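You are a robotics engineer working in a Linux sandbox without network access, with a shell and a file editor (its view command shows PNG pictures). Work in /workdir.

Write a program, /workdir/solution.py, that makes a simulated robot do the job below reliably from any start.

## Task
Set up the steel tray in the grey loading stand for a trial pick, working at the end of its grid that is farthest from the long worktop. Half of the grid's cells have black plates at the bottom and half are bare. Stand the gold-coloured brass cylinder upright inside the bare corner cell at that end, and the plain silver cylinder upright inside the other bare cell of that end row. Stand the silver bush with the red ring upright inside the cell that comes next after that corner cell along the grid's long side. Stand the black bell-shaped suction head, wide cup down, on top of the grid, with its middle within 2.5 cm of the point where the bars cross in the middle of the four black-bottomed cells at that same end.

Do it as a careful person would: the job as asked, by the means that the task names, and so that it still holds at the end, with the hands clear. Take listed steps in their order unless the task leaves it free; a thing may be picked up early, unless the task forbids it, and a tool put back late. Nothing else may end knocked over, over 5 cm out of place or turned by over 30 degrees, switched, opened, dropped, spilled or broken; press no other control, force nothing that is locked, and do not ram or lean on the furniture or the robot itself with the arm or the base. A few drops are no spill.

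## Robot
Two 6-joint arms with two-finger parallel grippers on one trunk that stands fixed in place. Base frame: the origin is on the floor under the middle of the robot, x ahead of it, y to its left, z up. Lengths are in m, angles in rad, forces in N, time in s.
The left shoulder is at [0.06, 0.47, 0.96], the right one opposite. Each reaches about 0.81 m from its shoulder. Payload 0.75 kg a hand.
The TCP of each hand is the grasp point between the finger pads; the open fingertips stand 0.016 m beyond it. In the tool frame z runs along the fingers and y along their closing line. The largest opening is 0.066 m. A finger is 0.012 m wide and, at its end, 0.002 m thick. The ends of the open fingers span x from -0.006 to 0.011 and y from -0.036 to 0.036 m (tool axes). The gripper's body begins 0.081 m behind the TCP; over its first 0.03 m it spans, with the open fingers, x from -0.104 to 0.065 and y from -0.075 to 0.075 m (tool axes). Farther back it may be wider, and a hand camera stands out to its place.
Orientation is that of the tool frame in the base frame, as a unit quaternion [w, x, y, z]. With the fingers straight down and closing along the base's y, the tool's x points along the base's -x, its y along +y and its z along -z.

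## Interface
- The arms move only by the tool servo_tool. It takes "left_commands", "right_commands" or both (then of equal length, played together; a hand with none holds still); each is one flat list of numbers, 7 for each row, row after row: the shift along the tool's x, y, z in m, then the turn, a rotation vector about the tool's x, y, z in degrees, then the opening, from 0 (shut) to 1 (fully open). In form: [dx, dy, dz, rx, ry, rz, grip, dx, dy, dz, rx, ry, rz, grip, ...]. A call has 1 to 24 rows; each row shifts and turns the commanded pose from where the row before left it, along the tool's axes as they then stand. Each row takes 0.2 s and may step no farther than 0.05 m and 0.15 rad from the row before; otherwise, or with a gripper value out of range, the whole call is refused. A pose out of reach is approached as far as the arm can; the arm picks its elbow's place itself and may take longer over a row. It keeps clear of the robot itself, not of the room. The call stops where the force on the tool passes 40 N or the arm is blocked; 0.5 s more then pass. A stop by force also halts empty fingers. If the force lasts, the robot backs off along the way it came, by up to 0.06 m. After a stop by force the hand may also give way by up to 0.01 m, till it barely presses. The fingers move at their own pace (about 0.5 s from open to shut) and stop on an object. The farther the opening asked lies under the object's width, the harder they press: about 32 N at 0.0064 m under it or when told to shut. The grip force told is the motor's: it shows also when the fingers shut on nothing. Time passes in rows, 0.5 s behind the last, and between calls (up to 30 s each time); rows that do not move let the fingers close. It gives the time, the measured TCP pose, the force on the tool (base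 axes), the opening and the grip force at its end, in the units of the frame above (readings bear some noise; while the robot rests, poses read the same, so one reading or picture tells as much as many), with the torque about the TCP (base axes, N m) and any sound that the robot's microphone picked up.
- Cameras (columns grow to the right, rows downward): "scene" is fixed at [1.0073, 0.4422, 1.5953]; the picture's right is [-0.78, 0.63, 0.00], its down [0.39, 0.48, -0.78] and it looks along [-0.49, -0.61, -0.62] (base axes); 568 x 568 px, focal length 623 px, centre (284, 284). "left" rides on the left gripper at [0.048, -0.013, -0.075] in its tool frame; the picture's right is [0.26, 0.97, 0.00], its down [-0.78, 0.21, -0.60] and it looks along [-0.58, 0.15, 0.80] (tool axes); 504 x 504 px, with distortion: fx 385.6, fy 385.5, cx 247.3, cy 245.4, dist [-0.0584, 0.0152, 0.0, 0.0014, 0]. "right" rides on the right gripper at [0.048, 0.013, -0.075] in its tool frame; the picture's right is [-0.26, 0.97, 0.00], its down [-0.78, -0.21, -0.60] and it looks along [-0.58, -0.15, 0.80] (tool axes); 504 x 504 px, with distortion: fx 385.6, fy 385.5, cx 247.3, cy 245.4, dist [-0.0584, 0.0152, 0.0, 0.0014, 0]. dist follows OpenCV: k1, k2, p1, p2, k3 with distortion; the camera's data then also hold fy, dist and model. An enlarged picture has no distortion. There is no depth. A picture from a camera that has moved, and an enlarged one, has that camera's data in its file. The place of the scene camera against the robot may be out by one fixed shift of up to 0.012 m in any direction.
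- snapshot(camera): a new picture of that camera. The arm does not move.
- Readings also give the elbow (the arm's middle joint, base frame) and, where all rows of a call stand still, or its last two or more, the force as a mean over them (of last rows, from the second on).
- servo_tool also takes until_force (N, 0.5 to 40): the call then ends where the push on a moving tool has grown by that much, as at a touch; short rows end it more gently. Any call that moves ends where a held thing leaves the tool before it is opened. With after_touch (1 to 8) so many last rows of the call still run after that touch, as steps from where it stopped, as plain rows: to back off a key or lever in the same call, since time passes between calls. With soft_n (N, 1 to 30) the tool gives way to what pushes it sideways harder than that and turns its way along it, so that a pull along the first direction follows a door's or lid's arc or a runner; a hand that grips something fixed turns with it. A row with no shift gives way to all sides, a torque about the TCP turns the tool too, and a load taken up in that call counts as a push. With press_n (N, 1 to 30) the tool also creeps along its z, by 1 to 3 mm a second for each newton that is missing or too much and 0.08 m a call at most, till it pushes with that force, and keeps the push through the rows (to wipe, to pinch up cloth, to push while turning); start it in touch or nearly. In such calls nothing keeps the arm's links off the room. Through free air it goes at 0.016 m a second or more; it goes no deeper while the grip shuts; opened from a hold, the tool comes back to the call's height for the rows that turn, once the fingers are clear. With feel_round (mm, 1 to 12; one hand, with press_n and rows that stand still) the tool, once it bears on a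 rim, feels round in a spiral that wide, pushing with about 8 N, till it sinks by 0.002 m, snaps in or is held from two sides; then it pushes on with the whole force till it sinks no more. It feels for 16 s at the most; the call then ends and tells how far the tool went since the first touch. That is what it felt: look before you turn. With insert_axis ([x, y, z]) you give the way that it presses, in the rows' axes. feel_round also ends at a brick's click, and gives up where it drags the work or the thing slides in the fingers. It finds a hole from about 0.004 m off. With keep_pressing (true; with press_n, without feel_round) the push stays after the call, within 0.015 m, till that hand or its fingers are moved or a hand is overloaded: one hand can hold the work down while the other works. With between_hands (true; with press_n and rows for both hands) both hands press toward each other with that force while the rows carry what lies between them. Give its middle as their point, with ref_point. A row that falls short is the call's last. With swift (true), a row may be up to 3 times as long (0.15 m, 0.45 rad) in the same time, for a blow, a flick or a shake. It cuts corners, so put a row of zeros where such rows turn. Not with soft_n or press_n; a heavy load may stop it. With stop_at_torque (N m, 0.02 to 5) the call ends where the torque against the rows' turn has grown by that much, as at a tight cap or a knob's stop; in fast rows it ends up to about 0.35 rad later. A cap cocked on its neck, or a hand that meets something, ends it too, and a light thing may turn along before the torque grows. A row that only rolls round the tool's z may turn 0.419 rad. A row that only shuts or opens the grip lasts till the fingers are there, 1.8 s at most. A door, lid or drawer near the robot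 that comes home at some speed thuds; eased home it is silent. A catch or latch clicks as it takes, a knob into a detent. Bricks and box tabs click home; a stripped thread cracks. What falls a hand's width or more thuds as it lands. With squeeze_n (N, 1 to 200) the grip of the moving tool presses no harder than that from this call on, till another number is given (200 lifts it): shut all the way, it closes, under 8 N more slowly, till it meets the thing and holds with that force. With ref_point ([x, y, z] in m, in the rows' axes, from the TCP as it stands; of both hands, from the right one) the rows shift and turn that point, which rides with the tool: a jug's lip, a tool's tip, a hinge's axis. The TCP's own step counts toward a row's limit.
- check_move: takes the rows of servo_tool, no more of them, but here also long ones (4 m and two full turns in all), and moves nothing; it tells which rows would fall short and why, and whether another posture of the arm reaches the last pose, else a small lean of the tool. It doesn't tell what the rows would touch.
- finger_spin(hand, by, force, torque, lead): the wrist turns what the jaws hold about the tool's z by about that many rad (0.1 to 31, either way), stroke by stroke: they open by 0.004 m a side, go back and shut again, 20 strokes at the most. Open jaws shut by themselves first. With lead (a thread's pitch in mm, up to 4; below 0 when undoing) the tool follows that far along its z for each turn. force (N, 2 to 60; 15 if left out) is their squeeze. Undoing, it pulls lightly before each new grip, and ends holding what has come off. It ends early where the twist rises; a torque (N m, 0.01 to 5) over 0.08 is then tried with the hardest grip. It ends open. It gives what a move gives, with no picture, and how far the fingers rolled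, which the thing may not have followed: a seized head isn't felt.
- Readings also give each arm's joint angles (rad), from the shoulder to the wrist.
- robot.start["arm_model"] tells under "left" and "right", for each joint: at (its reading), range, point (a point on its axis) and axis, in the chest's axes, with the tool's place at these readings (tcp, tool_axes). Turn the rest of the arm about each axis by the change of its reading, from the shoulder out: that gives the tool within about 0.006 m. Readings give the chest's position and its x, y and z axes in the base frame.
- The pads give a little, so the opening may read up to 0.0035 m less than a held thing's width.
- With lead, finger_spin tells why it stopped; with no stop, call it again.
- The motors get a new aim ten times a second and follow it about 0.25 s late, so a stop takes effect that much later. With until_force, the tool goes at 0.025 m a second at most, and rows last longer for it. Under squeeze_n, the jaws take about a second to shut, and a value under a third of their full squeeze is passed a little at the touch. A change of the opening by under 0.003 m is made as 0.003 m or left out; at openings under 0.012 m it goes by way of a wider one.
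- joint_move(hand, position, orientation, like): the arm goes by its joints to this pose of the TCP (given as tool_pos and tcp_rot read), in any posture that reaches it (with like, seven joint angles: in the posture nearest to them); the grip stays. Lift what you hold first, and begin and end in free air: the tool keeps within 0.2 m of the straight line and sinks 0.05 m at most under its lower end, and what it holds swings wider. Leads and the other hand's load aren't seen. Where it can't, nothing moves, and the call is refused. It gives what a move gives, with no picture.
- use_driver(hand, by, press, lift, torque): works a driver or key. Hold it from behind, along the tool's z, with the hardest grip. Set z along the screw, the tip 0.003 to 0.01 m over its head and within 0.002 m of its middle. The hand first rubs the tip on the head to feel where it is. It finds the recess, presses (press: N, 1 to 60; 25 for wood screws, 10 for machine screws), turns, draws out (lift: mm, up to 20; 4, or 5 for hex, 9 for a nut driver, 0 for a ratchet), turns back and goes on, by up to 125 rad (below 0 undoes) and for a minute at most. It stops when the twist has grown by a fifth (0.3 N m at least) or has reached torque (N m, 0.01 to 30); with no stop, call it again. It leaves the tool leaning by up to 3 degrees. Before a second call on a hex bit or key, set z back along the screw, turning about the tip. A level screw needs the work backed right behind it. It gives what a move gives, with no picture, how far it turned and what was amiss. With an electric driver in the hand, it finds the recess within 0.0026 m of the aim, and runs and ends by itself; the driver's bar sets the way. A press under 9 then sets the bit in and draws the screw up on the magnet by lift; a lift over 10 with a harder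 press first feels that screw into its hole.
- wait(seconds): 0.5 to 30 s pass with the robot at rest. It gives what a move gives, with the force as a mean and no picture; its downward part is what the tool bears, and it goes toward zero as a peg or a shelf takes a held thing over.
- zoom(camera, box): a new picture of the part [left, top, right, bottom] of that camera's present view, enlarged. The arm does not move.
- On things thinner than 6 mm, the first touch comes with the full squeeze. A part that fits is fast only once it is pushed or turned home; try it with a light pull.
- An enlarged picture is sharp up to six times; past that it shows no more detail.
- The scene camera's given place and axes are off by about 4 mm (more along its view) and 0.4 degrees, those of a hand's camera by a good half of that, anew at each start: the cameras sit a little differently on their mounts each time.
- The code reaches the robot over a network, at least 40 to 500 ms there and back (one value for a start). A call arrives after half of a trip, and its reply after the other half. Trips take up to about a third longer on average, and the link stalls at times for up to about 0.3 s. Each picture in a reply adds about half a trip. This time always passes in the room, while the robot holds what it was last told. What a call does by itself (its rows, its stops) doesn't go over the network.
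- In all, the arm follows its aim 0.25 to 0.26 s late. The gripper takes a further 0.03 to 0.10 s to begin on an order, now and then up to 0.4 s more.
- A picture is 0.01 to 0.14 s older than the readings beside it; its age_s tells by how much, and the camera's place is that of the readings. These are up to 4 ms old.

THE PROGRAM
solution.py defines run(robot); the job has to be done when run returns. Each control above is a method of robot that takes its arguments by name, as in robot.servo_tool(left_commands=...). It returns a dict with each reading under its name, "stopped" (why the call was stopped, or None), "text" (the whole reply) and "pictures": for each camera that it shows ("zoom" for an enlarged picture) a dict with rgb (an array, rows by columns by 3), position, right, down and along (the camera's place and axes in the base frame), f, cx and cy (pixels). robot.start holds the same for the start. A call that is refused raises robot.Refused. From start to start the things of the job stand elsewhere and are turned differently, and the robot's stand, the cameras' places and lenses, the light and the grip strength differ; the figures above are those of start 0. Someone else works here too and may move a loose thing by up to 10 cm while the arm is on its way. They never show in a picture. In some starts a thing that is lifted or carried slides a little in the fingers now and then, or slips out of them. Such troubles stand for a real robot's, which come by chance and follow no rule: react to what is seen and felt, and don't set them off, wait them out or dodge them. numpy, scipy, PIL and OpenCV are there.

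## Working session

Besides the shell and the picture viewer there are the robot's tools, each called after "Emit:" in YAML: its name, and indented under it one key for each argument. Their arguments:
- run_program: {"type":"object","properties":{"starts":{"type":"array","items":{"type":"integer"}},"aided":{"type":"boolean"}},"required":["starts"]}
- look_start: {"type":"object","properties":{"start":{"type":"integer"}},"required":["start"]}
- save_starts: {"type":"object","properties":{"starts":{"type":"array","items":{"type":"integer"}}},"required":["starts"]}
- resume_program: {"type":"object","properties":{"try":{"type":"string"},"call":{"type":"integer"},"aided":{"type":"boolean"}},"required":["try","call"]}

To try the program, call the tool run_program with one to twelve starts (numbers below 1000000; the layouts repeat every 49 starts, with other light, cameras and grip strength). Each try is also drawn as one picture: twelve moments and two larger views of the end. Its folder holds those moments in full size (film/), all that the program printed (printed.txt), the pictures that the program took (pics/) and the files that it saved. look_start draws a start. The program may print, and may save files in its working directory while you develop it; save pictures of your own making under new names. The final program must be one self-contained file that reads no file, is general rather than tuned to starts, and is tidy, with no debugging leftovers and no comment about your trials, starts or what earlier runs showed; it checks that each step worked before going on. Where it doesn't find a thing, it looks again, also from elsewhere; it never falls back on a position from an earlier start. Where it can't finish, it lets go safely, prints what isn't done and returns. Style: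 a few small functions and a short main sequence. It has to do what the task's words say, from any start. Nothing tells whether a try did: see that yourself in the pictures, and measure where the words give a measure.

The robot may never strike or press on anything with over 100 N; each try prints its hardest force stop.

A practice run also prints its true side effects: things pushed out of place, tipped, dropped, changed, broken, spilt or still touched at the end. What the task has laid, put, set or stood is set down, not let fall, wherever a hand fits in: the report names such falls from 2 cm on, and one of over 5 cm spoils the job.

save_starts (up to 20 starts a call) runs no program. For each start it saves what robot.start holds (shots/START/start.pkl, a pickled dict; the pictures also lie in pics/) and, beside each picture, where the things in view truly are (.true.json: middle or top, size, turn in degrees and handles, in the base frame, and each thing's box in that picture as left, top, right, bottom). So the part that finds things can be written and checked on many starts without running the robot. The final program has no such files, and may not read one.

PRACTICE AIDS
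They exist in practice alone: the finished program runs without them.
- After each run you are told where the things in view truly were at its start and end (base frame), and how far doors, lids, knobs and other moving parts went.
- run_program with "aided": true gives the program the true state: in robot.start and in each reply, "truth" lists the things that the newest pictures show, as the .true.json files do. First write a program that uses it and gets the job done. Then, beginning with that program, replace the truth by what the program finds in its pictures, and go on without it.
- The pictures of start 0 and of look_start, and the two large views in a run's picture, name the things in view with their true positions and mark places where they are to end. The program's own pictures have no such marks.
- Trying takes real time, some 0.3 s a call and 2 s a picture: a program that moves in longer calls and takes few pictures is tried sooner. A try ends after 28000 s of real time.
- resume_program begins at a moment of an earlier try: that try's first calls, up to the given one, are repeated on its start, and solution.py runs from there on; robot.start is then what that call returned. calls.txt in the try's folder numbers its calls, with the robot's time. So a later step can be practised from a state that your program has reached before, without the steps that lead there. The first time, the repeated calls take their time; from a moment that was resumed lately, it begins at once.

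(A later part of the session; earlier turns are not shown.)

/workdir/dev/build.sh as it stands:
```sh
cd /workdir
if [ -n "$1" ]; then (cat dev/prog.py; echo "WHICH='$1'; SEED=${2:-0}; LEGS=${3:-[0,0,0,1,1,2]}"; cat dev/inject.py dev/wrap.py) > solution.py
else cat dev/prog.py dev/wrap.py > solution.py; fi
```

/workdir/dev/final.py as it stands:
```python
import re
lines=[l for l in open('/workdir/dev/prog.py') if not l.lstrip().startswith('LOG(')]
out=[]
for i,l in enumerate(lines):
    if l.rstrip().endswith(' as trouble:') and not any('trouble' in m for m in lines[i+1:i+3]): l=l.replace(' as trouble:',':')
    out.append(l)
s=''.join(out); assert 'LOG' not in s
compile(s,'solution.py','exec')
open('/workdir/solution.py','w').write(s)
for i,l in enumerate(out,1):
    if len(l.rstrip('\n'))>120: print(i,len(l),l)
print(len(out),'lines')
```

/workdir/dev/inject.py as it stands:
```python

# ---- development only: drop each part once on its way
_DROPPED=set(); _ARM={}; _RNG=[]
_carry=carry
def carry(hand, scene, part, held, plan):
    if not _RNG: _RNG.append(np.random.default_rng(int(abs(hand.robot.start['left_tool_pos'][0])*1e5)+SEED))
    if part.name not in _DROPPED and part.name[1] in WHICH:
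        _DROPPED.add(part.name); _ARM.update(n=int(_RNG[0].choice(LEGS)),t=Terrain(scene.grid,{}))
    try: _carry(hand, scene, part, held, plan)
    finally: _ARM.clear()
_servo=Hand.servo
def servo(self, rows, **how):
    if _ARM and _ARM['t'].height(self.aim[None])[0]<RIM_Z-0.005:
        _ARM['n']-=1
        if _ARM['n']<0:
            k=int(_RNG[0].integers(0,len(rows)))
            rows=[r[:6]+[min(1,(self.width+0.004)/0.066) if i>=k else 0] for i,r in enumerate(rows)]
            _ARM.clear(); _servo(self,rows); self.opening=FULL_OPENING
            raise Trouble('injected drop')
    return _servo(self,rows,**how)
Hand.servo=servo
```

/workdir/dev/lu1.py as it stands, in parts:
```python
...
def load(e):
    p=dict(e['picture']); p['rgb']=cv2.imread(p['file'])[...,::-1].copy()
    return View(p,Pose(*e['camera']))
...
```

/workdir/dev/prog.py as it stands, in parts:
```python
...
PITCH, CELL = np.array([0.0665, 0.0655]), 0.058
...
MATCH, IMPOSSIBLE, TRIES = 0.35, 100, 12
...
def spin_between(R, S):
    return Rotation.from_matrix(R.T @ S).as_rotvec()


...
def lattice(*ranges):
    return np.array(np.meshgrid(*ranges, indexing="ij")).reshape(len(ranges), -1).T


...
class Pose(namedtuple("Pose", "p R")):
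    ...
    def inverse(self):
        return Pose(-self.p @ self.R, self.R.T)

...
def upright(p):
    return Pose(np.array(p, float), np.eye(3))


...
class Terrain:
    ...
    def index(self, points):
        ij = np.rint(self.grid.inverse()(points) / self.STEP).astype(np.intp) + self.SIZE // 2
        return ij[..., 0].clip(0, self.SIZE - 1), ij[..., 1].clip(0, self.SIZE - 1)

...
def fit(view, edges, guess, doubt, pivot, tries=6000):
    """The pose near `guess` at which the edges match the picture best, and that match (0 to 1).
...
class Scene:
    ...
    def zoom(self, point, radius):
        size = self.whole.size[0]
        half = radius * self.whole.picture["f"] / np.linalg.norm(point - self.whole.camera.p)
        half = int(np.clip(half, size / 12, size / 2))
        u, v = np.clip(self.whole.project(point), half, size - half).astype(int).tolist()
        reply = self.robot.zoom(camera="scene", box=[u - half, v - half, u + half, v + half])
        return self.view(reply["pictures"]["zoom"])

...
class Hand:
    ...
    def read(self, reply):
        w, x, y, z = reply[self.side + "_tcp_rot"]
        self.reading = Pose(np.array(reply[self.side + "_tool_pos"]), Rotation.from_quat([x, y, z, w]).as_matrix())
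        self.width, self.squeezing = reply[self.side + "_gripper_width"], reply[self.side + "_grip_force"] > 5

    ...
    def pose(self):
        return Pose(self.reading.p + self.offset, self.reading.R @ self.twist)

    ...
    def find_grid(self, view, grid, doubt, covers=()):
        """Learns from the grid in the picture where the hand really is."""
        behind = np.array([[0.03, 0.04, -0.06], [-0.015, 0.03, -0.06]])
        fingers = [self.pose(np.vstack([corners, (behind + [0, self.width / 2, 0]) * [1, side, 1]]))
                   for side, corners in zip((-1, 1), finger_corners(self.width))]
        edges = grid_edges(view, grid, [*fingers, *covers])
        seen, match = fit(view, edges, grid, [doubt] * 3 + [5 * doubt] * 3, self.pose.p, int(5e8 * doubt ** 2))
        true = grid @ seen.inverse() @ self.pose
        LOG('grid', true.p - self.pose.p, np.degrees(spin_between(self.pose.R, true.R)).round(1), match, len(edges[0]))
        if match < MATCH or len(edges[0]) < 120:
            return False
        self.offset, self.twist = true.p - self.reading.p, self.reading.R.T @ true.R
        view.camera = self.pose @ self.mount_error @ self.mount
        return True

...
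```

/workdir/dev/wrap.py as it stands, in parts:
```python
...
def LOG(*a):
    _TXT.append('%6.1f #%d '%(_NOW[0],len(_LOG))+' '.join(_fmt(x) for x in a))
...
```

```bash
cd /workdir/dev; python - <<'E'
import pickle,numpy as np
rows=pickle.load(open('/tmp/lu_rows.pkl','rb'))
print(sorted((round(r['alt'][0],2),int(np.abs(r['alt'][1][:2]).max().round())) for r in rows)[:16])
E
grep -h -A1 " fingers " ../runs/0[23][2368]_*/log.txt | grep " grid " | awk '{print $(NF-1)}' | sort -n | head -8 | tr '\n' ' '; grep -v recognise ../runs/032_start131/log.txt | grep -E "#(19[0-9]|2[0-2][0-9]) " | grep -v "truth" | cut -c1-150 | head -30
```

```text
[(np.float32(0.22), 19), (np.float32(0.35), 18), (np.float32(0.37), 1), (np.float32(0.41), 1), (np.float32(0.43), 0), (np.float32(0.44), 1), (np.float32(0.44), 2), (np.float32(0.45), 0), (np.float32(0.45), 1), (np.float32(0.45), 1), (np.float32(0.45), 1), (np.float32(0.46), 1), (np.float32(0.46), 1), (np.float32(0.47), 1), (np.float32(0.47), 1), (np.float32(0.47), 1)]
0.4922 0.5234 0.5398 0.5411 0.5579 0.5693 0.5731 0.5731  246.9 #190 change [0.565 0.153 0.87 ] 0.9279
 246.9 #191 change [0.545 0.113 0.825] 0.9276
 246.9 #192 change [0.555 0.163 0.825] 0.8059
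 246.9 #193 change [0.52  0.068 0.825] 0.7994
 246.9 #194 change [0.575 0.198 0.86 ] 0.7733
 246.9 #195 change [0.54  0.108 0.87 ] 0.7727
 368.7 #199 grid [ 3.9 -3.5 -8.2] [-0.9 -0.5 -0.6] 0.5788 586
 368.7 #199 plan 4.229 0.049 50 pick [ 0.59  0.48 -0.65] [0.01 0.8  0.6 ] to [0.562 0.108 0.84 ] [ 0. -0.  1.] [ 0.72 -0.26 -0.64]
 388.0 #202 sight suction head [-1.8 -7.3  8.9] [ 1.2 -0.5 -0.6] 0.492
 390.3 #204 sight suction head [ 0.8 -1.  -5.7] [-0.4  0.2 -0.1] 0.527
 392.9 #205 miss [0.9 0.8 0.2]
 394.4 #207 sight suction head [ 0.9 -0.4 -0.4] [-1.7  0.6  2.2] 0.4709
 394.4 #207 held [0.9 1.  0.5] 0.0554
 398.1 #211 sight suction head [ 0.1 -0.2  0.2] [ 0.3 -0.1 -0. ] 0.4822
 405.2 #214 carry [-0.1 -3.5  5.6] [0.565 0.118 0.938] -0.01817
 406.4 #215 carry [ 1.4  3.4 13.2] [0.561 0.107 0.921] -0.009051
 406.4 #216 inhand [ 0.1 -1.1  0.3] [-0.6 -1.9 -0. ] 0.4817
 406.4 #216 grid [ -5.7  -0.5 -13.9] [-1.   0.4 -0.5] 0.3296 197
 406.4 #216 lean [-1.2 -2.6 -0. ]
 409.8 #218 down [ 0.1 -0.1 34.5] 0.029 -0.01031
 411.0 #219 down [ 0.9 -1.2 33.4] 0.017 0.006056
 412.4 #220 down [ 0.6 -0.7  9. ] 0.005 0.01007
 413.2 #221 touch [0.56  0.108 0.903] 0.01097
 414.0 #222 touch [0.559 0.109 0.898] 0.01037
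 414.8 #223 touch [0.56  0.109 0.894] 0.01017
 415.6 #224 touch [0.56  0.108 0.889] 0.009769
 416.4 #225 touch [0.56  0.108 0.889] 0.01317
 417.2 #226 touch [0.561 0.108 0.888] 0.01627
```

```bash
cd /workdir; python - <<'E'
s=open('dev/prog.py').read()
old=s[s.index("        true = grid @ seen.inverse() @ self.pose\n"):s.index("        self.offset, self.twist = true.p")]
new='''        LOG('first', match, len(edges[0]))
        if match < MATCH or len(edges[0]) < 120:
            return False
        # A bar's two edges look alike, so that fit may be off by a bar's width.
        shifts = lattice((-1, 0, 1), (-1, 0, 1), [0]) * [*PITCH - CELL, 0]
        fits = [fit(view, edges, seen @ upright(d), [0.0015] * 3 + [0.008] * 3, self.pose.p, 600) for d in shifts]
        seen, match = max(fits, key=lambda found: found[1])
        true = grid @ seen.inverse() @ self.pose
        LOG('grid', true.p - self.pose.p, np.degrees(spin_between(self.pose.R, true.R)).round(1), match, len(edges[0]))
'''
s=s.replace(old,new)
open('dev/prog.py','w').write(s)
E
sed -n '/def find_grid(self, view/,/return True/p' dev/prog.py; sh dev/build.sh
```

```text
    def find_grid(self, view, grid, doubt, covers=()):
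        """Learns from the grid in the picture where the hand really is."""
        behind = np.array([[0.03, 0.04, -0.06], [-0.015, 0.03, -0.06]])
        fingers = [self.pose(np.vstack([corners, (behind + [0, self.width / 2, 0]) * [1, side, 1]]))
                   for side, corners in zip((-1, 1), finger_corners(self.width))]
        edges = grid_edges(view, grid, [*fingers, *covers])
        seen, match = fit(view, edges, grid, [doubt] * 3 + [5 * doubt] * 3, self.pose.p, int(5e8 * doubt ** 2))
        LOG('first', match, len(edges[0]))
        if match < MATCH or len(edges[0]) < 120:
            return False
        # A bar's two edges look alike, so that fit may be off by a bar's width.
        shifts = lattice((-1, 0, 1), (-1, 0, 1), [0]) * [*PITCH - CELL, 0]
        fits = [fit(view, edges, seen @ upright(d), [0.0015] * 3 + [0.008] * 3, self.pose.p, 600) for d in shifts]
        seen, match = max(fits, key=lambda found: found[1])
        true = grid @ seen.inverse() @ self.pose
        LOG('grid', true.p - self.pose.p, np.degrees(spin_between(self.pose.R, true.R)).round(1), match, len(edges[0]))
        self.offset, self.twist = true.p - self.reading.p, self.reading.R.T @ true.R
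        view.camera = self.pose @ self.mount_error @ self.mount
        return True
```

Emit:
run_program:
  starts: [164,143]
  aided: true

```text
start 164: the program ran to its end; ended at 269 s after 226 calls; force stops 0; side effects: none; picture: runs/040_start164/film.png
truly, at the start (base frame, m): red-ringed short bush middle [0.506, -0.275, 0.889], turned 92.0 degrees; second outer open grid cell top [0.649, -0.098, 0.795], turned 90.0 degrees; aluminium blank middle [0.559, -0.24, 0.89], turned 72.0 degrees; first inner open grid cell top [0.582, -0.033, 0.795], turned 90.0 degrees; brass blank middle [0.405, -0.274, 0.89], turned -134.0 degrees; first outer open grid cell top [0.582, -0.098, 0.795], turned 90.0 degrees; suction head middle [0.537, 0.284, 0.89], turned 65.0 degrees; steel cell grid middle [0.748, -0.002, 0.817], turned 90.0 degrees; vent button middle [0.537, 0.284, 0.922], slid to -0.0 (shut 0.0, open 0.003)
truly, at the end (base frame, m): red-ringed short bush middle [0.649, -0.093, 0.824], turned 94.0 degrees; second outer open grid cell top [0.649, -0.098, 0.795], turned 90.0 degrees; aluminium blank middle [0.582, -0.029, 0.825], turned 78.0 degrees; first inner open grid cell top [0.582, -0.033, 0.795], turned 90.0 degrees; brass blank middle [0.583, -0.094, 0.825], turned -149.0 degrees; suction head middle [0.619, 0.06, 0.87], turned 57.0 degrees; steel cell grid middle [0.748, -0.002, 0.817], turned 90.0 degrees
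truly, parts that move: vent button slides from 0 (shut) to 3 (open) mm: -0 at the start, -0 to -0 on the way, -0 at the end; sliding carrier plate slides from 0 (shut) to 240 (open) mm: 0 at the start, 0 to 0 on the way, 0 at the end

start 143: the program ran to its end; ended at 268 s after 187 calls; force stops 0; side effects: none; picture: runs/040_start143/film.png
truly, at the start (base frame, m): red-ringed short bush middle [0.491, -0.272, 0.889], turned 6.0 degrees; second outer open grid cell top [0.599, -0.098, 0.795], turned 90.0 degrees; aluminium blank middle [0.704, -0.266, 0.89], turned -168.0 degrees; first inner open grid cell top [0.532, -0.033, 0.795], turned 90.0 degrees; brass blank middle [0.318, -0.225, 0.89], turned -147.0 degrees; first outer open grid cell top [0.532, -0.098, 0.795], turned 90.0 degrees; suction head middle [0.55, 0.27, 0.89], turned -141.0 degrees; steel cell grid middle [0.698, -0.002, 0.817], turned 90.0 degrees; vent button middle [0.55, 0.27, 0.922], slid to -0.0 (shut 0.0, open 0.003); black nest plate middle [0.599, 0.063, 0.8], turned 90.0 degrees
truly, at the end (base frame, m): red-ringed short bush middle [0.599, -0.092, 0.824], turned 5.0 degrees; second outer open grid cell top [0.599, -0.098, 0.795], turned 90.0 degrees; aluminium blank middle [0.531, -0.027, 0.825], turned -141.0 degrees; brass blank middle [0.531, -0.095, 0.825], turned -158.0 degrees; suction head middle [0.567, 0.064, 0.87], turned -161.0 degrees; steel cell grid middle [0.697, 0.0, 0.817], turned 90.0 degrees
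truly, parts that move: vent button slides from 0 (shut) to 3 (open) mm: -0 at the start, -0 to -0 on the way, -0 at the end; sliding carrier plate slides from 0 (shut) to 240 (open) mm: 0 at the start, 0 to 0 on the way, 0 at the end
```

```bash
cd /workdir; python - <<'E'
s=open('dev/prog.py').read()
s=s.replace('''        seen, match = max(fits, key=lambda found: found[1])
        true = grid @ seen.inverse() @ self.pose
        LOG('grid', true.p - self.pose.p, np.degrees(spin_between(self.pose.R, true.R)).round(1), match, len(edges[0]))
''','''        seen = max(fits, key=lambda found: found[1])[0]
        true = grid @ seen.inverse() @ self.pose
        LOG('grid', true.p - self.pose.p, np.degrees(spin_between(self.pose.R, true.R)).round(1), max(f[1] for f in fits), len(edges[0]))
''')
open('dev/prog.py','w').write(s)
E
cp dev/prog.py dev/prog_v8.py; python dev/final.py; cp solution.py dev/final_v8.py; python - <<'E'
import ast,re
src=open('/workdir/solution.py').read(); t=ast.parse(src)
for f in ast.walk(t):
    if isinstance(f,ast.FunctionDef):
        st={n.id for n in ast.walk(f) if isinstance(n,ast.Name) and isinstance(n.ctx,ast.Store)}|{a.arg for a in f.args.args}
        ld={n.id for n in ast.walk(f) if isinstance(n,ast.Name) and isinstance(n.ctx,ast.Load)}
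        u=st-ld-{'_','self'}
        if u: print('unused local',f.name,u)
        if len(re.findall(r'\b'+f.name+r'\b',src))<2 and not f.name.startswith('__'): print('unused function',f.name)
for n in t.body:
    if isinstance(n,ast.Assign):
        for m in ast.walk(n.targets[0]):
            if isinstance(m,ast.Name) and len(re.findall(r'\b'+m.id+r'\b',src))<2: print('unused const',m.id)
print('LOG' in src, 'open(' in src, max(map(len,src.split('\n'))))
E
```

```text
1088 lines
False False 120
```

Emit:
run_program:
  starts: [169,170,171,172,173,174,175,176,177,178,179,180]

```text
start 169: the program ran to its end; ended at 252 s after 193 calls; force stops 0; side effects: none; picture: runs/041_start169/film.png
truly, at the start (base frame, m): red-ringed short bush middle [0.559, -0.247, 0.889], turned 73.0 degrees; second outer open grid cell top [0.599, -0.098, 0.795], turned 90.0 degrees; aluminium blank middle [0.642, -0.242, 0.89], turned 151.0 degrees; first inner open grid cell top [0.532, -0.033, 0.795], turned 90.0 degrees; brass blank middle [0.343, -0.249, 0.89], turned 146.0 degrees; first outer open grid cell top [0.532, -0.098, 0.795], turned 90.0 degrees; suction head middle [0.402, 0.26, 0.89], turned -95.0 degrees; steel cell grid middle [0.698, -0.002, 0.817], turned 90.0 degrees; vent button middle [0.402, 0.26, 0.922], slid to -0.0 (shut 0.0, open 0.003); black nest plate middle [0.599, 0.063, 0.8], turned 90.0 degrees
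truly, at the end (base frame, m): red-ringed short bush middle [0.606, -0.097, 0.824], turned 80.0 degrees; second outer open grid cell top [0.599, -0.098, 0.795], turned 90.0 degrees; aluminium blank middle [0.538, -0.034, 0.825], turned 173.0 degrees; first inner open grid cell top [0.532, -0.033, 0.795], turned 90.0 degrees; brass blank middle [0.54, -0.099, 0.825], turned 147.0 degrees; first outer open grid cell top [0.532, -0.098, 0.795], turned 90.0 degrees; suction head middle [0.57, 0.06, 0.87], turned -104.0 degrees; steel cell grid middle [0.699, -0.001, 0.817], turned 90.0 degrees
truly, parts that move: vent button slides from 0 (shut) to 3 (open) mm: -0 at the start, -0 to -0 on the way, -0 at the end; sliding carrier plate slides from 0 (shut) to 240 (open) mm: 0 at the start, 0 to 0 on the way, 0 at the end

start 170: the program ran to its end; ended at 316 s after 214 calls; force stops 0; side effects: none; picture: runs/041_start170/film.png
truly, at the start (base frame, m): red-ringed short bush middle [0.44, -0.287, 0.889], turned -77.0 degrees; second outer open grid cell top [0.599, -0.098, 0.795], turned 90.0 degrees; aluminium blank middle [0.507, -0.265, 0.89], turned 114.0 degrees; first inner open grid cell top [0.532, -0.033, 0.795], turned 90.0 degrees; brass blank middle [0.339, -0.256, 0.89], turned -151.0 degrees; first outer open grid cell top [0.532, -0.098, 0.795], turned 90.0 degrees; suction head middle [0.458, 0.253, 0.89], turned 39.0 degrees; steel cell grid middle [0.698, -0.001, 0.817], turned 90.0 degrees; vent button middle [0.458, 0.253, 0.922], slid to -0.0 (shut 0.0, open 0.003); black nest plate middle [0.599, 0.064, 0.8], turned 90.0 degrees
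truly, at the end (base frame, m): red-ringed short bush middle [0.601, -0.095, 0.824], turned -70.0 degrees; second outer open grid cell top [0.599, -0.098, 0.795], turned 90.0 degrees; aluminium blank middle [0.534, -0.032, 0.825], turned 134.0 degrees; brass blank middle [0.534, -0.097, 0.825], turned -149.0 degrees; first outer open grid cell top [0.532, -0.098, 0.795], turned 90.0 degrees; suction head middle [0.57, 0.061, 0.87], turned 27.0 degrees; steel cell grid middle [0.698, -0.001, 0.817], turned 90.0 degrees
truly, parts that move: vent button slides from 0 (shut) to 3 (open) mm: -0 at the start, -0 to -0 on the way, -0 at the end; sliding carrier plate slides from 0 (shut) to 240 (open) mm: 0 at the start, 0 to 0 on the way, 0 at the end

start 171: the program ran to its end; ended at 272 s after 195 calls; force stops 0; side effects: none; picture: runs/041_start171/film.png
truly, at the start (base frame, m): red-ringed short bush middle [0.475, -0.296, 0.889], turned -25.0 degrees; second outer open grid cell top [0.599, -0.148, 0.795], turned 90.0 degrees; aluminium blank middle [0.608, -0.341, 0.89], turned -45.0 degrees; first inner open grid cell top [0.532, -0.083, 0.795], turned 90.0 degrees; brass blank middle [0.312, -0.209, 0.89], turned 62.0 degrees; first outer open grid cell top [0.532, -0.148, 0.795], turned 90.0 degrees; suction head middle [0.477, 0.22, 0.89], turned -93.0 degrees; steel cell grid middle [0.698, -0.052, 0.817], turned 90.0 degrees; vent button middle [0.477, 0.22, 0.922], slid to -0.0 (shut 0.0, open 0.003); black nest plate middle [0.599, 0.013, 0.8], turned 90.0 degrees
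truly, at the end (base frame, m): red-ringed short bush middle [0.602, -0.145, 0.824], turned -16.0 degrees; second outer open grid cell top [0.599, -0.148, 0.795], turned 90.0 degrees; aluminium blank middle [0.533, -0.079, 0.825], turned -10.0 degrees; first inner open grid cell top [0.532, -0.083, 0.795], turned 90.0 degrees; brass blank middle [0.536, -0.146, 0.825], turned 43.0 degrees; first outer open grid cell top [0.532, -0.148, 0.795], turned 90.0 degrees; suction head middle [0.57, 0.013, 0.87], turned -95.0 degrees; steel cell grid middle [0.697, -0.051, 0.817], turned 90.0 degrees
truly, parts that move: vent button slides from 0 (shut) to 3 (open) mm: -0 at the start, -0 to -0 on the way, -0 at the end; sliding carrier plate slides from 0 (shut) to 240 (open) mm: 0 at the start, 0 to 0 on the way, 0 at the end

start 172: the program ran to its end; ended at 263 s after 188 calls; force stops 0; side effects: none; picture: runs/041_start172/film.png
truly, at the start (base frame, m): red-ringed short bush middle [0.413, -0.274, 0.889], turned -139.0 degrees; second outer open grid cell top [0.599, -0.098, 0.795], turned 90.0 degrees; aluminium blank middle [0.643, -0.239, 0.89], turned 74.0 degrees; brass blank middle [0.338, -0.174, 0.89], turned 108.0 degrees; first outer open grid cell top [0.532, -0.098, 0.795], turned 90.0 degrees; suction head middle [0.533, 0.268, 0.89], turned -141.0 degrees; steel cell grid middle [0.698, -0.002, 0.817], turned 90.0 degrees; vent button middle [0.533, 0.268, 0.922], slid to -0.0 (shut 0.0, open 0.003); black nest plate middle [0.599, 0.063, 0.8], turned 90.0 degrees
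truly, at the end (base frame, m): red-ringed short bush middle [0.601, -0.095, 0.824], turned -129.0 degrees; second outer open grid cell top [0.599, -0.098, 0.795], turned 90.0 degrees; aluminium blank middle [0.534, -0.031, 0.825], turned 95.0 degrees; brass blank middle [0.532, -0.096, 0.825], turned 98.0 degrees; first outer open grid cell top [0.532, -0.098, 0.795], turned 90.0 degrees; suction head middle [0.568, 0.062, 0.87], turned -159.0 degrees; steel cell grid middle [0.698, -0.002, 0.817], turned 90.0 degrees
truly, parts that move: vent button slides from 0 (shut) to 3 (open) mm: -0 at the start, -0 to -0 on the way, -0 at the end; sliding carrier plate slides from 0 (shut) to 240 (open) mm: 0 at the start, 0 to 0 on the way, 0 at the end

start 173: the program ran to its end; ended at 242 s after 189 calls; force stops 0; side effects: none; picture: runs/041_start173/film.png
truly, at the start (base frame, m): red-ringed short bush middle [0.426, -0.291, 0.889], turned 114.0 degrees; second outer open grid cell top [0.599, -0.098, 0.795], turned 90.0 degrees; aluminium blank middle [0.514, -0.251, 0.89], turned -20.0 degrees; first inner open grid cell top [0.532, -0.033, 0.795], turned 90.0 degrees; brass blank middle [0.345, -0.203, 0.89], turned 71.0 degrees; first outer open grid cell top [0.532, -0.098, 0.795], turned 90.0 degrees; suction head middle [0.43, 0.247, 0.89], turned -179.0 degrees; steel cell grid middle [0.698, -0.002, 0.817], turned 90.0 degrees; vent button middle [0.43, 0.247, 0.922], slid to -0.0 (shut 0.0, open 0.003); black nest plate middle [0.599, 0.063, 0.8], turned 90.0 degrees
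truly, at the end (base frame, m): red-ringed short bush middle [0.604, -0.097, 0.824], turned 115.0 degrees; second outer open grid cell top [0.599, -0.098, 0.795], turned 90.0 degrees; aluminium blank middle [0.536, -0.031, 0.825], turned -7.0 degrees; brass blank middle [0.535, -0.097, 0.825], turned 68.0 degrees; first outer open grid cell top [0.532, -0.098, 0.795], turned 90.0 degrees; suction head middle [0.568, 0.061, 0.87], turned 170.0 degrees; steel cell grid middle [0.698, -0.002, 0.817], turned 90.0 degrees
truly, parts that move: vent button slides from 0 (shut) to 3 (open) mm: -0 at the start, -0 to -0 on the way, -0 at the end; sliding carrier plate slides from 0 (shut) to 240 (open) mm: 0 at the start, 0 to 0 on the way, 0 at the end

start 174: the program ran to its end; ended at 547 s after 325 calls; force stops 0; side effects: brass tipped; picture: runs/041_start174/film.png
truly, at the start (base frame, m): red-ringed short bush middle [0.479, -0.251, 0.889], turned -160.0 degrees; second outer open grid cell top [0.599, -0.098, 0.795], turned 90.0 degrees; aluminium blank middle [0.539, -0.265, 0.89], turned 158.0 degrees; brass blank middle [0.378, -0.251, 0.89], turned 99.0 degrees; suction head middle [0.47, 0.288, 0.89], turned -179.0 degrees; steel cell grid middle [0.698, -0.002, 0.817], turned 90.0 degrees; vent button middle [0.47, 0.288, 0.922], slid to -0.0 (shut 0.0, open 0.003); black nest plate middle [0.599, 0.063, 0.8], turned 90.0 degrees
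truly, at the end (base frame, m): red-ringed short bush middle [0.601, -0.1, 0.824], turned -120.0 degrees; second outer open grid cell top [0.599, -0.098, 0.795], turned 90.0 degrees; aluminium blank middle [0.532, -0.033, 0.825], turned 177.0 degrees; brass blank middle [0.532, -0.096, 0.825], turned -173.0 degrees; suction head middle [0.568, 0.059, 0.87], turned 172.0 degrees; steel cell grid middle [0.696, -0.004, 0.817], turned 90.0 degrees
truly, parts that move: vent button slides from 0 (shut) to 3 (open) mm: -0 at the start, -0 to -0 on the way, -0 at the end; sliding carrier plate slides from 0 (shut) to 240 (open) mm: 0 at the start, 0 to 0 on the way, 0 at the end

start 175: the program ran to its end; ended at 250 s after 187 calls; force stops 0; side effects: none; picture: runs/041_start175/film.png
truly, at the start (base frame, m): red-ringed short bush middle [0.483, -0.27, 0.889], turned 12.0 degrees; second outer open grid cell top [0.599, -0.098, 0.795], turned 90.0 degrees; aluminium blank middle [0.627, -0.268, 0.89], turned -142.0 degrees; first inner open grid cell top [0.532, -0.033, 0.795], turned 90.0 degrees; brass blank middle [0.408, -0.261, 0.89], turned -173.0 degrees; first outer open grid cell top [0.532, -0.098, 0.795], turned 90.0 degrees; suction head middle [0.494, 0.275, 0.89], turned 33.0 degrees; steel cell grid middle [0.698, -0.002, 0.817], turned 90.0 degrees; vent button middle [0.494, 0.275, 0.922], slid to -0.0 (shut 0.0, open 0.003); black nest plate middle [0.599, 0.063, 0.8], turned 90.0 degrees
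truly, at the end (base frame, m): red-ringed short bush middle [0.601, -0.098, 0.824], turned 22.0 degrees; second outer open grid cell top [0.599, -0.098, 0.795], turned 90.0 degrees; aluminium blank middle [0.533, -0.031, 0.825], turned -121.0 degrees; brass blank middle [0.535, -0.098, 0.825], turned -163.0 degrees; first outer open grid cell top [0.532, -0.098, 0.795], turned 90.0 degrees; suction head middle [0.569, 0.063, 0.87], turned 13.0 degrees; steel cell grid middle [0.698, -0.002, 0.817], turned 90.0 degrees
truly, parts that move: vent button slides from 0 (shut) to 3 (open) mm: -0 at the start, -0 to -0 on the way, -0 at the end; sliding carrier plate slides from 0 (shut) to 240 (open) mm: 0 at the start, 0 to 0 on the way, 0 at the end

start 176: the program ran to its end; ended at 278 s after 202 calls; force stops 0; side effects: none; picture: runs/041_start176/film.png
truly, at the start (base frame, m): red-ringed short bush middle [0.5, -0.299, 0.889], turned -111.0 degrees; second outer open grid cell top [0.599, -0.098, 0.795], turned 90.0 degrees; aluminium blank middle [0.646, -0.266, 0.89], turned -114.0 degrees; first inner open grid cell top [0.532, -0.033, 0.795], turned 90.0 degrees; brass blank middle [0.314, -0.173, 0.89], turned -106.0 degrees; suction head middle [0.566, 0.249, 0.89], turned 76.0 degrees; steel cell grid middle [0.698, -0.001, 0.817], turned 90.0 degrees; vent button middle [0.566, 0.249, 0.922], slid to -0.0 (shut 0.0, open 0.003); black nest plate middle [0.599, 0.064, 0.8], turned 90.0 degrees
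truly, at the end (base frame, m): red-ringed short bush middle [0.605, -0.097, 0.824], turned -101.0 degrees; second outer open grid cell top [0.599, -0.098, 0.795], turned 90.0 degrees; aluminium blank middle [0.537, -0.031, 0.825], turned -94.0 degrees; first inner open grid cell top [0.532, -0.033, 0.795], turned 90.0 degrees; brass blank middle [0.534, -0.097, 0.825], turned -116.0 degrees; suction head middle [0.568, 0.063, 0.87], turned 56.0 degrees; steel cell grid middle [0.698, -0.001, 0.817], turned 90.0 degrees
truly, parts that move: vent button slides from 0 (shut) to 3 (open) mm: -0 at the start, -0 to -0 on the way, -0 at the end; sliding carrier plate slides from 0 (shut) to 240 (open) mm: 0 at the start, 0 to 0 on the way, 0 at the end

start 177: the program ran to its end; ended at 447 s after 266 calls; force stops 0; side effects: none; picture: runs/041_start177/film.png
truly, at the start (base frame, m): red-ringed short bush middle [0.432, -0.25, 0.889], turned -133.0 degrees; second outer open grid cell top [0.599, -0.098, 0.795], turned 90.0 degrees; aluminium blank middle [0.653, -0.3, 0.89], turned 7.0 degrees; first inner open grid cell top [0.532, -0.033, 0.795], turned 90.0 degrees; brass blank middle [0.29, -0.282, 0.89], turned -82.0 degrees; first outer open grid cell top [0.532, -0.098, 0.795], turned 90.0 degrees; suction head middle [0.564, 0.271, 0.89], turned 178.0 degrees; steel cell grid middle [0.698, -0.002, 0.817], turned 90.0 degrees; vent button middle [0.564, 0.271, 0.922], slid to -0.0 (shut 0.0, open 0.003); black nest plate middle [0.599, 0.063, 0.8], turned 90.0 degrees
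truly, at the end (base frame, m): red-ringed short bush middle [0.598, -0.097, 0.824], turned -134.0 degrees; second outer open grid cell top [0.596, -0.097, 0.795], turned 90.0 degrees; aluminium blank middle [0.531, -0.031, 0.825], turned 30.0 degrees; first inner open grid cell top [0.528, -0.032, 0.795], turned 90.0 degrees; brass blank middle [0.53, -0.097, 0.825], turned -81.0 degrees; first outer open grid cell top [0.529, -0.097, 0.795], turned 90.0 degrees; suction head middle [0.561, 0.063, 0.87], turned -165.0 degrees; steel cell grid middle [0.693, 0.0, 0.817], turned 91.0 degrees
truly, parts that move: vent button slides from 0 (shut) to 3 (open) mm: -0 at the start, -0 to -0 on the way, -0 at the end; sliding carrier plate slides from 0 (shut) to 240 (open) mm: 0 at the start, 0 to 0 on the way, 0 at the end

start 178: the program ran to its end; ended at 242 s after 187 calls; force stops 0; side effects: none; picture: runs/041_start178/film.png
truly, at the start (base frame, m): red-ringed short bush middle [0.507, -0.297, 0.889], turned -152.0 degrees; second outer open grid cell top [0.599, -0.148, 0.795], turned 90.0 degrees; aluminium blank middle [0.684, -0.316, 0.89], turned 55.0 degrees; brass blank middle [0.358, -0.302, 0.89], turned -128.0 degrees; suction head middle [0.521, 0.21, 0.89], turned -11.0 degrees; steel cell grid middle [0.698, -0.052, 0.817], turned 90.0 degrees; vent button middle [0.521, 0.21, 0.922], slid to -0.0 (shut 0.0, open 0.003); black nest plate middle [0.599, 0.013, 0.8], turned 90.0 degrees
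truly, at the end (base frame, m): red-ringed short bush middle [0.603, -0.149, 0.824], turned -142.0 degrees; second outer open grid cell top [0.599, -0.148, 0.795], turned 90.0 degrees; aluminium blank middle [0.536, -0.084, 0.825], turned 84.0 degrees; brass blank middle [0.533, -0.148, 0.825], turned -124.0 degrees; suction head middle [0.565, 0.013, 0.87], turned -21.0 degrees; steel cell grid middle [0.697, -0.052, 0.817], turned 90.0 degrees
truly, parts that move: vent button slides from 0 (shut) to 3 (open) mm: -0 at the start, -0 to -0 on the way, -0 at the end; sliding carrier plate slides from 0 (shut) to 240 (open) mm: 0 at the start, 0 to 0 on the way, 0 at the end

start 179: the program ran to its end; ended at 272 s after 211 calls; force stops 0; side effects: none; picture: runs/041_start179/film.png
truly, at the start (base frame, m): red-ringed short bush middle [0.545, -0.247, 0.889], turned 107.0 degrees; second outer open grid cell top [0.599, -0.098, 0.795], turned 90.0 degrees; aluminium blank middle [0.642, -0.268, 0.89], turned -9.0 degrees; brass blank middle [0.319, -0.231, 0.89], turned 55.0 degrees; suction head middle [0.478, 0.284, 0.89], turned -21.0 degrees; steel cell grid middle [0.698, -0.002, 0.817], turned 90.0 degrees; vent button middle [0.478, 0.284, 0.922], slid to -0.0 (shut 0.0, open 0.003); black nest plate middle [0.599, 0.063, 0.8], turned 90.0 degrees
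truly, at the end (base frame, m): red-ringed short bush middle [0.601, -0.099, 0.824], turned 118.0 degrees; second outer open grid cell top [0.599, -0.098, 0.795], turned 90.0 degrees; aluminium blank middle [0.534, -0.032, 0.825], turned 12.0 degrees; brass blank middle [0.533, -0.099, 0.825], turned 52.0 degrees; suction head middle [0.569, 0.06, 0.87], turned -40.0 degrees; steel cell grid middle [0.696, -0.003, 0.817], turned 90.0 degrees
truly, parts that move: vent button slides from 0 (shut) to 3 (open) mm: -0 at the start, -0 to -0 on the way, -0 at the end; sliding carrier plate slides from 0 (shut) to 240 (open) mm: 0 at the start, 0 to 0 on the way, 0 at the end

start 180: the program ran to its end; ended at 308 s after 201 calls; force stops 0; side effects: none; picture: runs/041_start180/film.png
truly, at the start (base frame, m): red-ringed short bush middle [0.377, -0.229, 0.889], turned 134.0 degrees; second outer open grid cell top [0.599, -0.048, 0.795], turned 90.0 degrees; aluminium blank middle [0.53, -0.204, 0.89], turned -135.0 degrees; first inner open grid cell top [0.532, 0.017, 0.795], turned 90.0 degrees; brass blank middle [0.303, -0.132, 0.89], turned -5.0 degrees; first outer open grid cell top [0.532, -0.048, 0.795], turned 90.0 degrees; suction head middle [0.571, 0.314, 0.89], turned -127.0 degrees; steel cell grid middle [0.698, 0.048, 0.817], turned 90.0 degrees; vent button middle [0.571, 0.314, 0.922], slid to -0.0 (shut 0.0, open 0.003); black nest plate middle [0.599, 0.113, 0.8], turned 90.0 degrees
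truly, at the end (base frame, m): red-ringed short bush middle [0.598, -0.042, 0.824], turned 86.0 degrees; second outer open grid cell top [0.599, -0.048, 0.795], turned 90.0 degrees; aluminium blank middle [0.533, 0.019, 0.825], turned -118.0 degrees; first inner open grid cell top [0.532, 0.017, 0.795], turned 90.0 degrees; brass blank middle [0.531, -0.045, 0.825], turned -25.0 degrees; suction head middle [0.569, 0.112, 0.87], turned -138.0 degrees; steel cell grid middle [0.697, 0.049, 0.817], turned 90.0 degrees
truly, parts that move: vent button slides from 0 (shut) to 3 (open) mm: -0 at the start, -0 to -0 on the way, -0 at the end; sliding carrier plate slides from 0 (shut) to 240 (open) mm: 0 at the start, 0 to 0 on the way, 0 at the end
```

```bash
cd /workdir; for d in runs/041_*; do echo "$(basename $d | cut -c10-) [$(cat $d/printed.txt | tr '\n' ';' | cut -c1-200)] $(ls $d/pics | grep png | sed 's/.png//; s/^[0-9]*_//' | cut -c1 | tr -d '\n')"; done; ls runs/041_start174/pics | grep -E "(right|scene).png" | tr '\n' ' ' | sed 's/.png//g' | cut -c1-420; echo; ls runs/041_start177/pics | grep -E "(right|scene|left).png" | tr '\n' ' ' | sed 's/.png//g' | cut -c1-620
```

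```text
169 [] lrsszsszzzzrrrrszzzrrszzzzrrrszzzzzzrrszzzzrrrszrrszzzzllllsllszzzz
170 [] lrsszsszzzzzrrrrszzzrszzzzzrrrszzzrrszzzzrrrszzrrszzzzrrrszrrszzzzllllsllszzzz
171 [] lrsszsszzzzzzzrrrrszzzrrszzzzrrrszzrrszzzzrrrszrrszzzzllllsllszzzz
172 [] lrsszsszzzzrrrrszzzrrszzzzrrrszzrrszzzzrrrszrrszzzzllllsllszzzz
173 [] lrsszsszzzzzzzrrrrszzzrrszzzzrrrszzrrszzzzrrrszrrszzzzllllsllszzzz
174 [] lrsszsszzzzzzrrrszzzzzrrrszzzrszzzzzzzzzzrrrrszzzrrszzzzrrrszzrrszzzzrrrszrszzzzzzzzzzzzrrrrszrrszzzzrrrszrrszzzzllllsllszzzz
175 [] lrsszsszzzzzrrrrszzzrrszzzzrrrszzrrszzzzrrrszrrszzzzllllsllszzzz
176 [] lrsszsszzzzzzzrrrrszzzrrszzzzrrrszzzzzzrrszzzzrszzzzzrrrszrrszzzzllllsllszzzz
177 [] lrsszsszzzzrrrrszzzrrszzzzrrrszzrrszzzzrrrszrrszzzzllllslszzzzzzzzzzzzzzzzllllsllszzzzlllsllszzzz
178 [] lrsszsszzzzzzrrrrszzzrrszzzzrrrszzrrszzzzrrrszrrszzzzllllsllszzzz
179 [] lrsszsszzzzzrrrrszzzrrszzzzrrszzzzzzrrrszzzzzzrrszzzzrrrszrrszzzzllllsllszzzz
180 [] lrsszsszzzzrrrrszzzrrszzzzrrrszzrrszzzzrszzzzzrrrszrrszzzzllllsllszzzz
000_right 000_scene 003_scene 005_scene 006_scene 018_right 022_right 024_right 030_scene 040_right 042_right 049_right 050_scene 057_right 067_scene 085_right 089_right 091_right 097_right 098_scene 104_right 117_right 135_scene 143_right 145_right 150_right 151_scene 156_right 165_right 184_scene 191_right 193_right 199_right 200_scene 204_right 214_scene 231_right 235_right 237_right 242_right 243_scene 248_right 

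000_left 000_right 000_scene 003_scene 005_scene 006_scene 015_right 019_right 021_right 027_right 028_scene 034_right 047_right 067_scene 075_right 077_right 081_right 082_scene 086_right 097_right 118_scene 126_right 128_right 134_right 135_scene 138_right 147_right 165_scene 172_left 176_left 178_left 182_left 183_scene 186_left 198_scene 221_left 225_left 227_left 236_left 237_scene 240_left 248_left 262_scene 269_left 271_left 274_left 275_scene 277_left 283_left 294_scene 
```

```bash
cd /workdir; python - <<'E'
from PIL import Image, ImageDraw
items=[('174','057_right'),('174','067_scene'),('174','085_right'),('174','091_right'),('174','117_right'),('174','214_scene'),('177','198_scene'),('177','221_left')]
S=380;o=Image.new('RGB',(S*4,S*2))
for i,(r,n) in enumerate(items):
    m=Image.open(f'/workdir/runs/041_start{r}/pics/{n}.png').convert('RGB').resize((S,S)); ImageDraw.Draw(m).text((4,4),r+' '+n,fill=(255,0,255)); o.paste(m,(S*(i%4),S*(i//4)))
o.save('/workdir/view/a.png')
E
```

```text
(no output)
```

View /workdir/view/a.png

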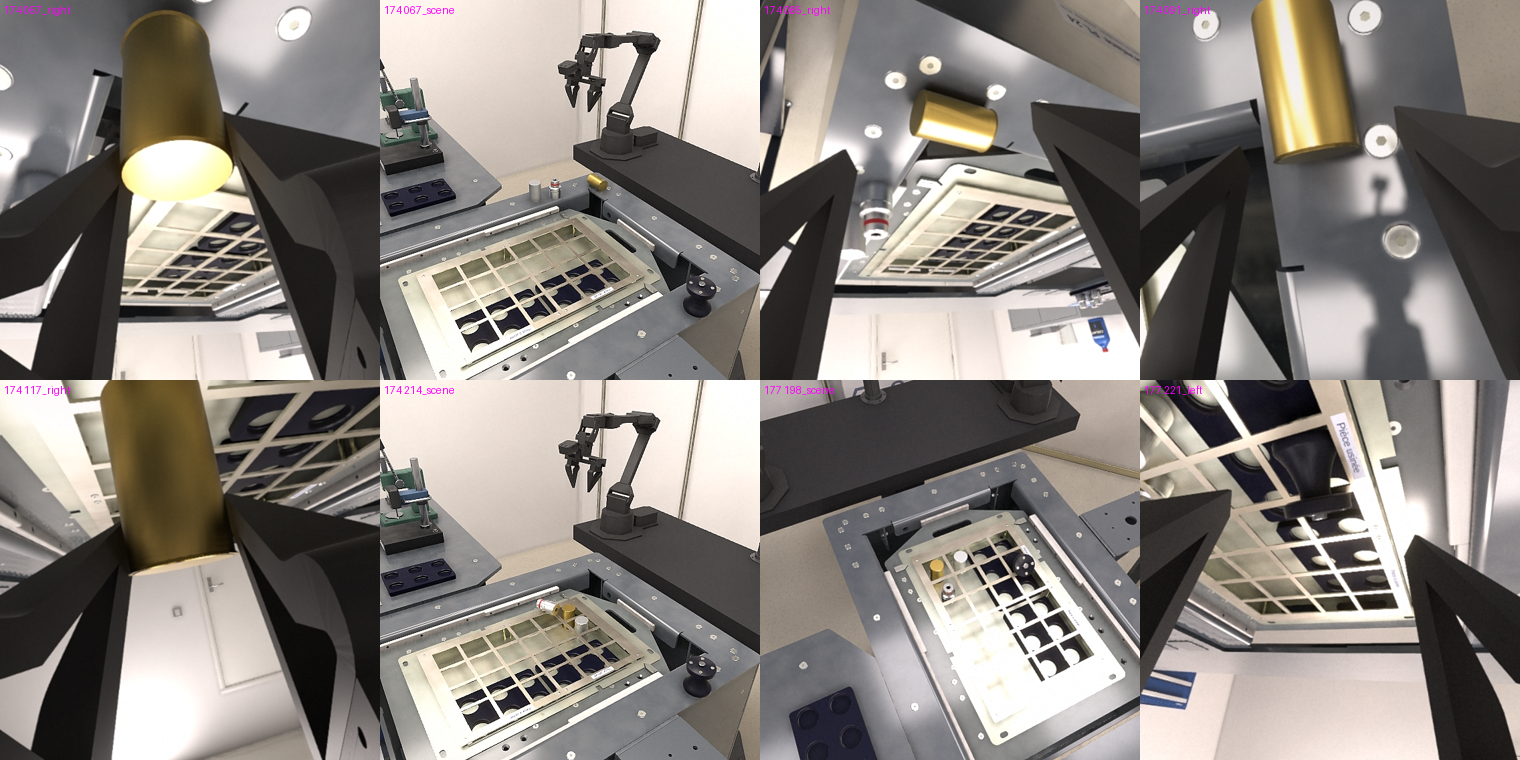

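```bash
cd /workdir; python - <<'E'
from PIL import Image, ImageDraw
import glob
z=sorted(glob.glob('/workdir/runs/041_start174/pics/*zoom.png'))
P='/workdir/runs/041_start174/pics/'
names=[f.split('/')[-1] for f in z]; print(names[:8],names[20:32],names[-4:])
items=[(P+'007_zoom.png',(170,150,400,380)),(z[-4],(170,130,400,360)),(P+'085_right.png',(190,80,350,240)),(P+'089_right.png',None),(P+'049_right.png',(140,130,340,330)),(P+'097_right.png',(140,130,340,330)),(P+'091_right.png',(130,80,330,280)),(P+'104_right.png',(140,130,340,330))]
S=380;o=Image.new('RGB',(S*4,S*2))
for i,(f,b) in enumerate(items):
    m=Image.open(f).convert('RGB'); m=(m.crop(b) if b else m).resize((S,S),Image.LANCZOS); ImageDraw.Draw(m).text((4,4),f.split('/')[-1],fill=(255,0,255)); o.paste(m,(S*(i%4),S*(i//4)))
o.save('/workdir/view/a.png')
E
```

```text
['004_zoom.png', '007_zoom.png', '008_zoom.png', '009_zoom.png', '011_zoom.png', '012_zoom.png', '013_zoom.png', '031_zoom.png'] ['074_zoom.png', '076_zoom.png', '078_zoom.png', '080_zoom.png', '081_zoom.png', '099_zoom.png', '100_zoom.png', '101_zoom.png', '136_zoom.png', '137_zoom.png', '138_zoom.png', '139_zoom.png'] ['359_zoom.png', '360_zoom.png', '361_zoom.png', '362_zoom.png']
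```

View /workdir/view/a.png

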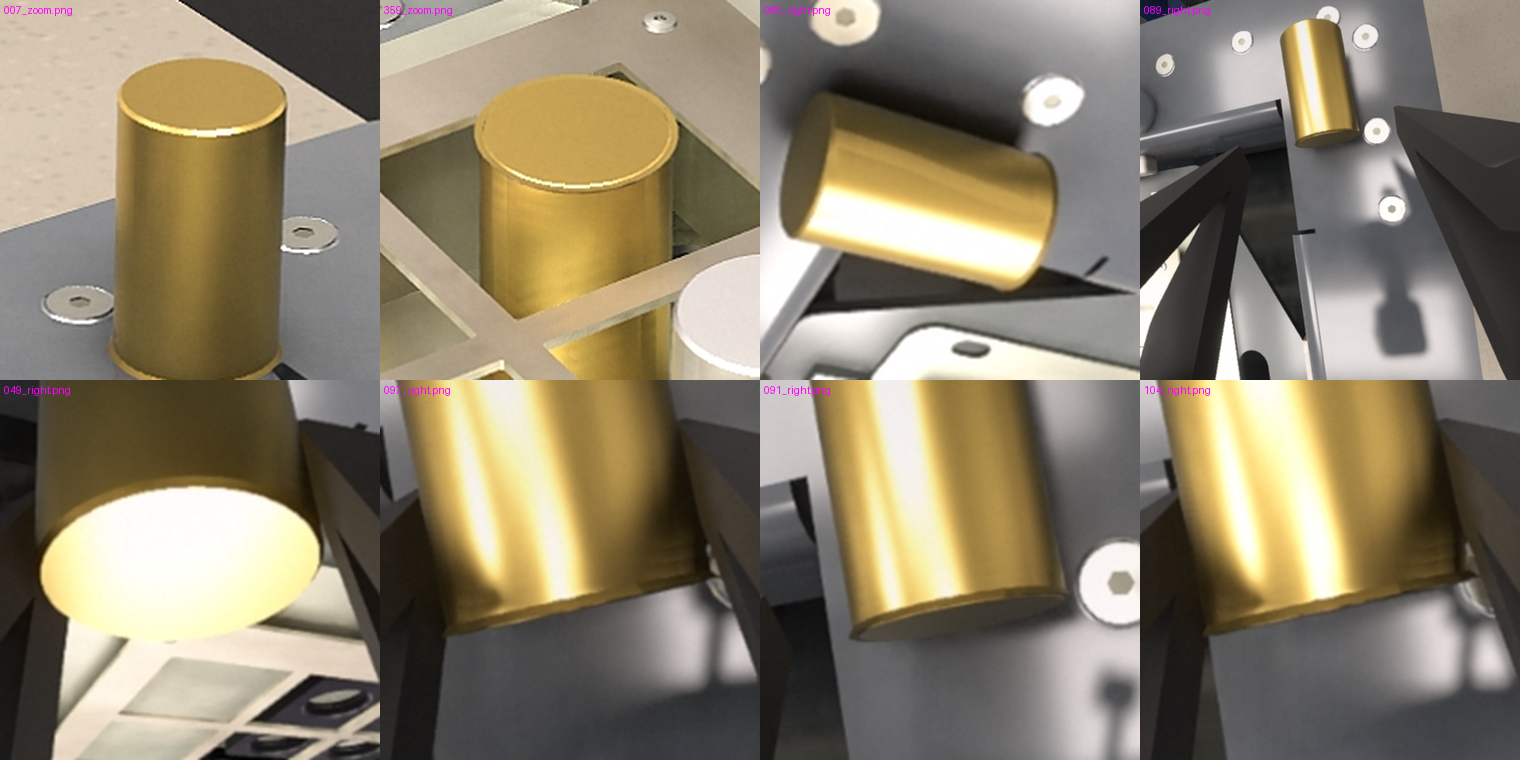

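```bash
cd /workdir; python - <<'E'
import glob,pickle,numpy as np
# pictures in which a cylinder lies, with its true pose
out=[]
for d in sorted(glob.glob('/workdir/runs/*/log.pkl')):
    run=d.split('/')[3]
    try: L=pickle.load(open(d,'rb'))
    except Exception: continue
    files=sorted(glob.glob('/workdir/runs/%s/pics/*.png'%run)); ok=True
    for i,(n,k,r,T) in enumerate(L):
        for c in sorted(r.get('pictures',{})):
            if not files or not files[0].endswith(c+'.png'): ok=False; break
            f=files.pop(0)
            for t in r.get('truth',[]) or []:
                if t['name'] in('brass blank','aluminium blank') and (t.get('tilt') or 0)>25 and c!='scene': out.append((run,i,c,f,t,r['pictures'][c]))
        if not ok: break
pickle.dump(out,open('/tmp/lying.pkl','wb'))
from collections import Counter
print(len(out)); print(Counter((o[0],o[4]['name'][:3]) for o in out if o[2]=='right').most_common(60)); print(out[-1][4])
E
```

```text
Traceback (most recent call last):
  File "<stdin>", line 9, in <module>
ValueError: not enough values to unpack (expected 4, got 2)
```

```bash
cd /workdir; cat > dev/lying.py <<'E'
import glob,pickle,numpy as np
# pictures in which a cylinder lies, with its true pose
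out=[]
for d in sorted(glob.glob('/workdir/runs/*/log.pkl')):
    run=d.split('/')[3]
    try: L=pickle.load(open(d,'rb'))
    except Exception: continue
    if len(L[0])!=4: continue
    files=sorted(glob.glob('/workdir/runs/%s/pics/*.png'%run)); ok=True
    for i,(n,k,r,T) in enumerate(L):
        for c in sorted(r.get('pictures',{})):
            if not files or not files[0].endswith(c+'.png'): ok=False; break
            f=files.pop(0)
            for t in r.get('truth',[]) or []:
                if t['name'] in('brass blank','aluminium blank') and (t.get('tilt') or 0)>25 and c!='scene': out.append((run,i,c,f,t,r['pictures'][c]))
        if not ok: break
pickle.dump(out,open('/tmp/lying.pkl','wb'))
from collections import Counter
print(len(out)); print([(a[0][:3]+'_'+a[0][9:],a[1],n) for a,n in Counter((o[0],o[4]['name'][:3]) for o in out if o[2]=='right').most_common(60)]); print(out[-1][4])
E
python dev/lying.py
```

```text
Traceback (most recent call last):
  File "/workdir/dev/lying.py", line 8, in <module>
    if len(L[0])!=4: continue
           ~^^^
IndexError: list index out of range
```

```bash
cd /workdir; sed -i 's/if len(L\[0\])!=4/if not L or len(L[0])!=4/' dev/lying.py; python dev/lying.py
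```

```text
588
[('024_47', 'alu', 23), ('024_26', 'bra', 17), ('018_25', 'alu', 16), ('018_24', 'alu', 12), ('025_3', 'bra', 10), ('024_3', 'bra', 9), ('014_17', 'alu', 5), ('024_26', 'alu', 4)]
{'name': 'brass blank', 'centre': [0.346, -0.145, 0.894], 'size': [0.035, 0.035, 0.06], 'yaw': 22.0, 'tilt': 89, 'foot_top_z': [0.873, 0.916]}
```

```bash
cd /workdir; python - <<'E'
import pickle,numpy as np,glob
from PIL import Image, ImageDraw
O=pickle.load(open('/tmp/lying.pkl','rb'))
def proj(c,p):
    v=np.array(p)-c['position']; z=v@c['along']; return c['cx']+c['f']*(v@c['right'])/z, c['cy']+c['f']*(v@c['down'])/z, z
al=[o for o in O if o[2]=='right' and o[4]['name'][0]=='a']
sel=[]
for run in ('024_start47','018_start25','018_start24','024_start26'):
    a=[o for o in al if o[0]==run]; sel+=[a[0],a[min(1,len(a)-1)]]
S=380;o=Image.new('RGB',(S*4,S*2))
for i,e in enumerate(sel):
    u,v,z=proj(e[5],e[4]['centre']); h=e[5]['f']*0.055/z
    m=Image.open(e[3]).convert('RGB').crop((int(u-h),int(v-h),int(u+h),int(v+h))).resize((S,S),Image.LANCZOS)
    ImageDraw.Draw(m).text((4,4),'%s %d tilt %s yaw %s'%(e[0],e[1],e[4]['tilt'],e[4]['yaw']),fill=(255,0,255)); o.paste(m,(S*(i%4),S*(i//4)))
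o.save('/workdir/view/a.png')
E
```

```text
(no output)
```

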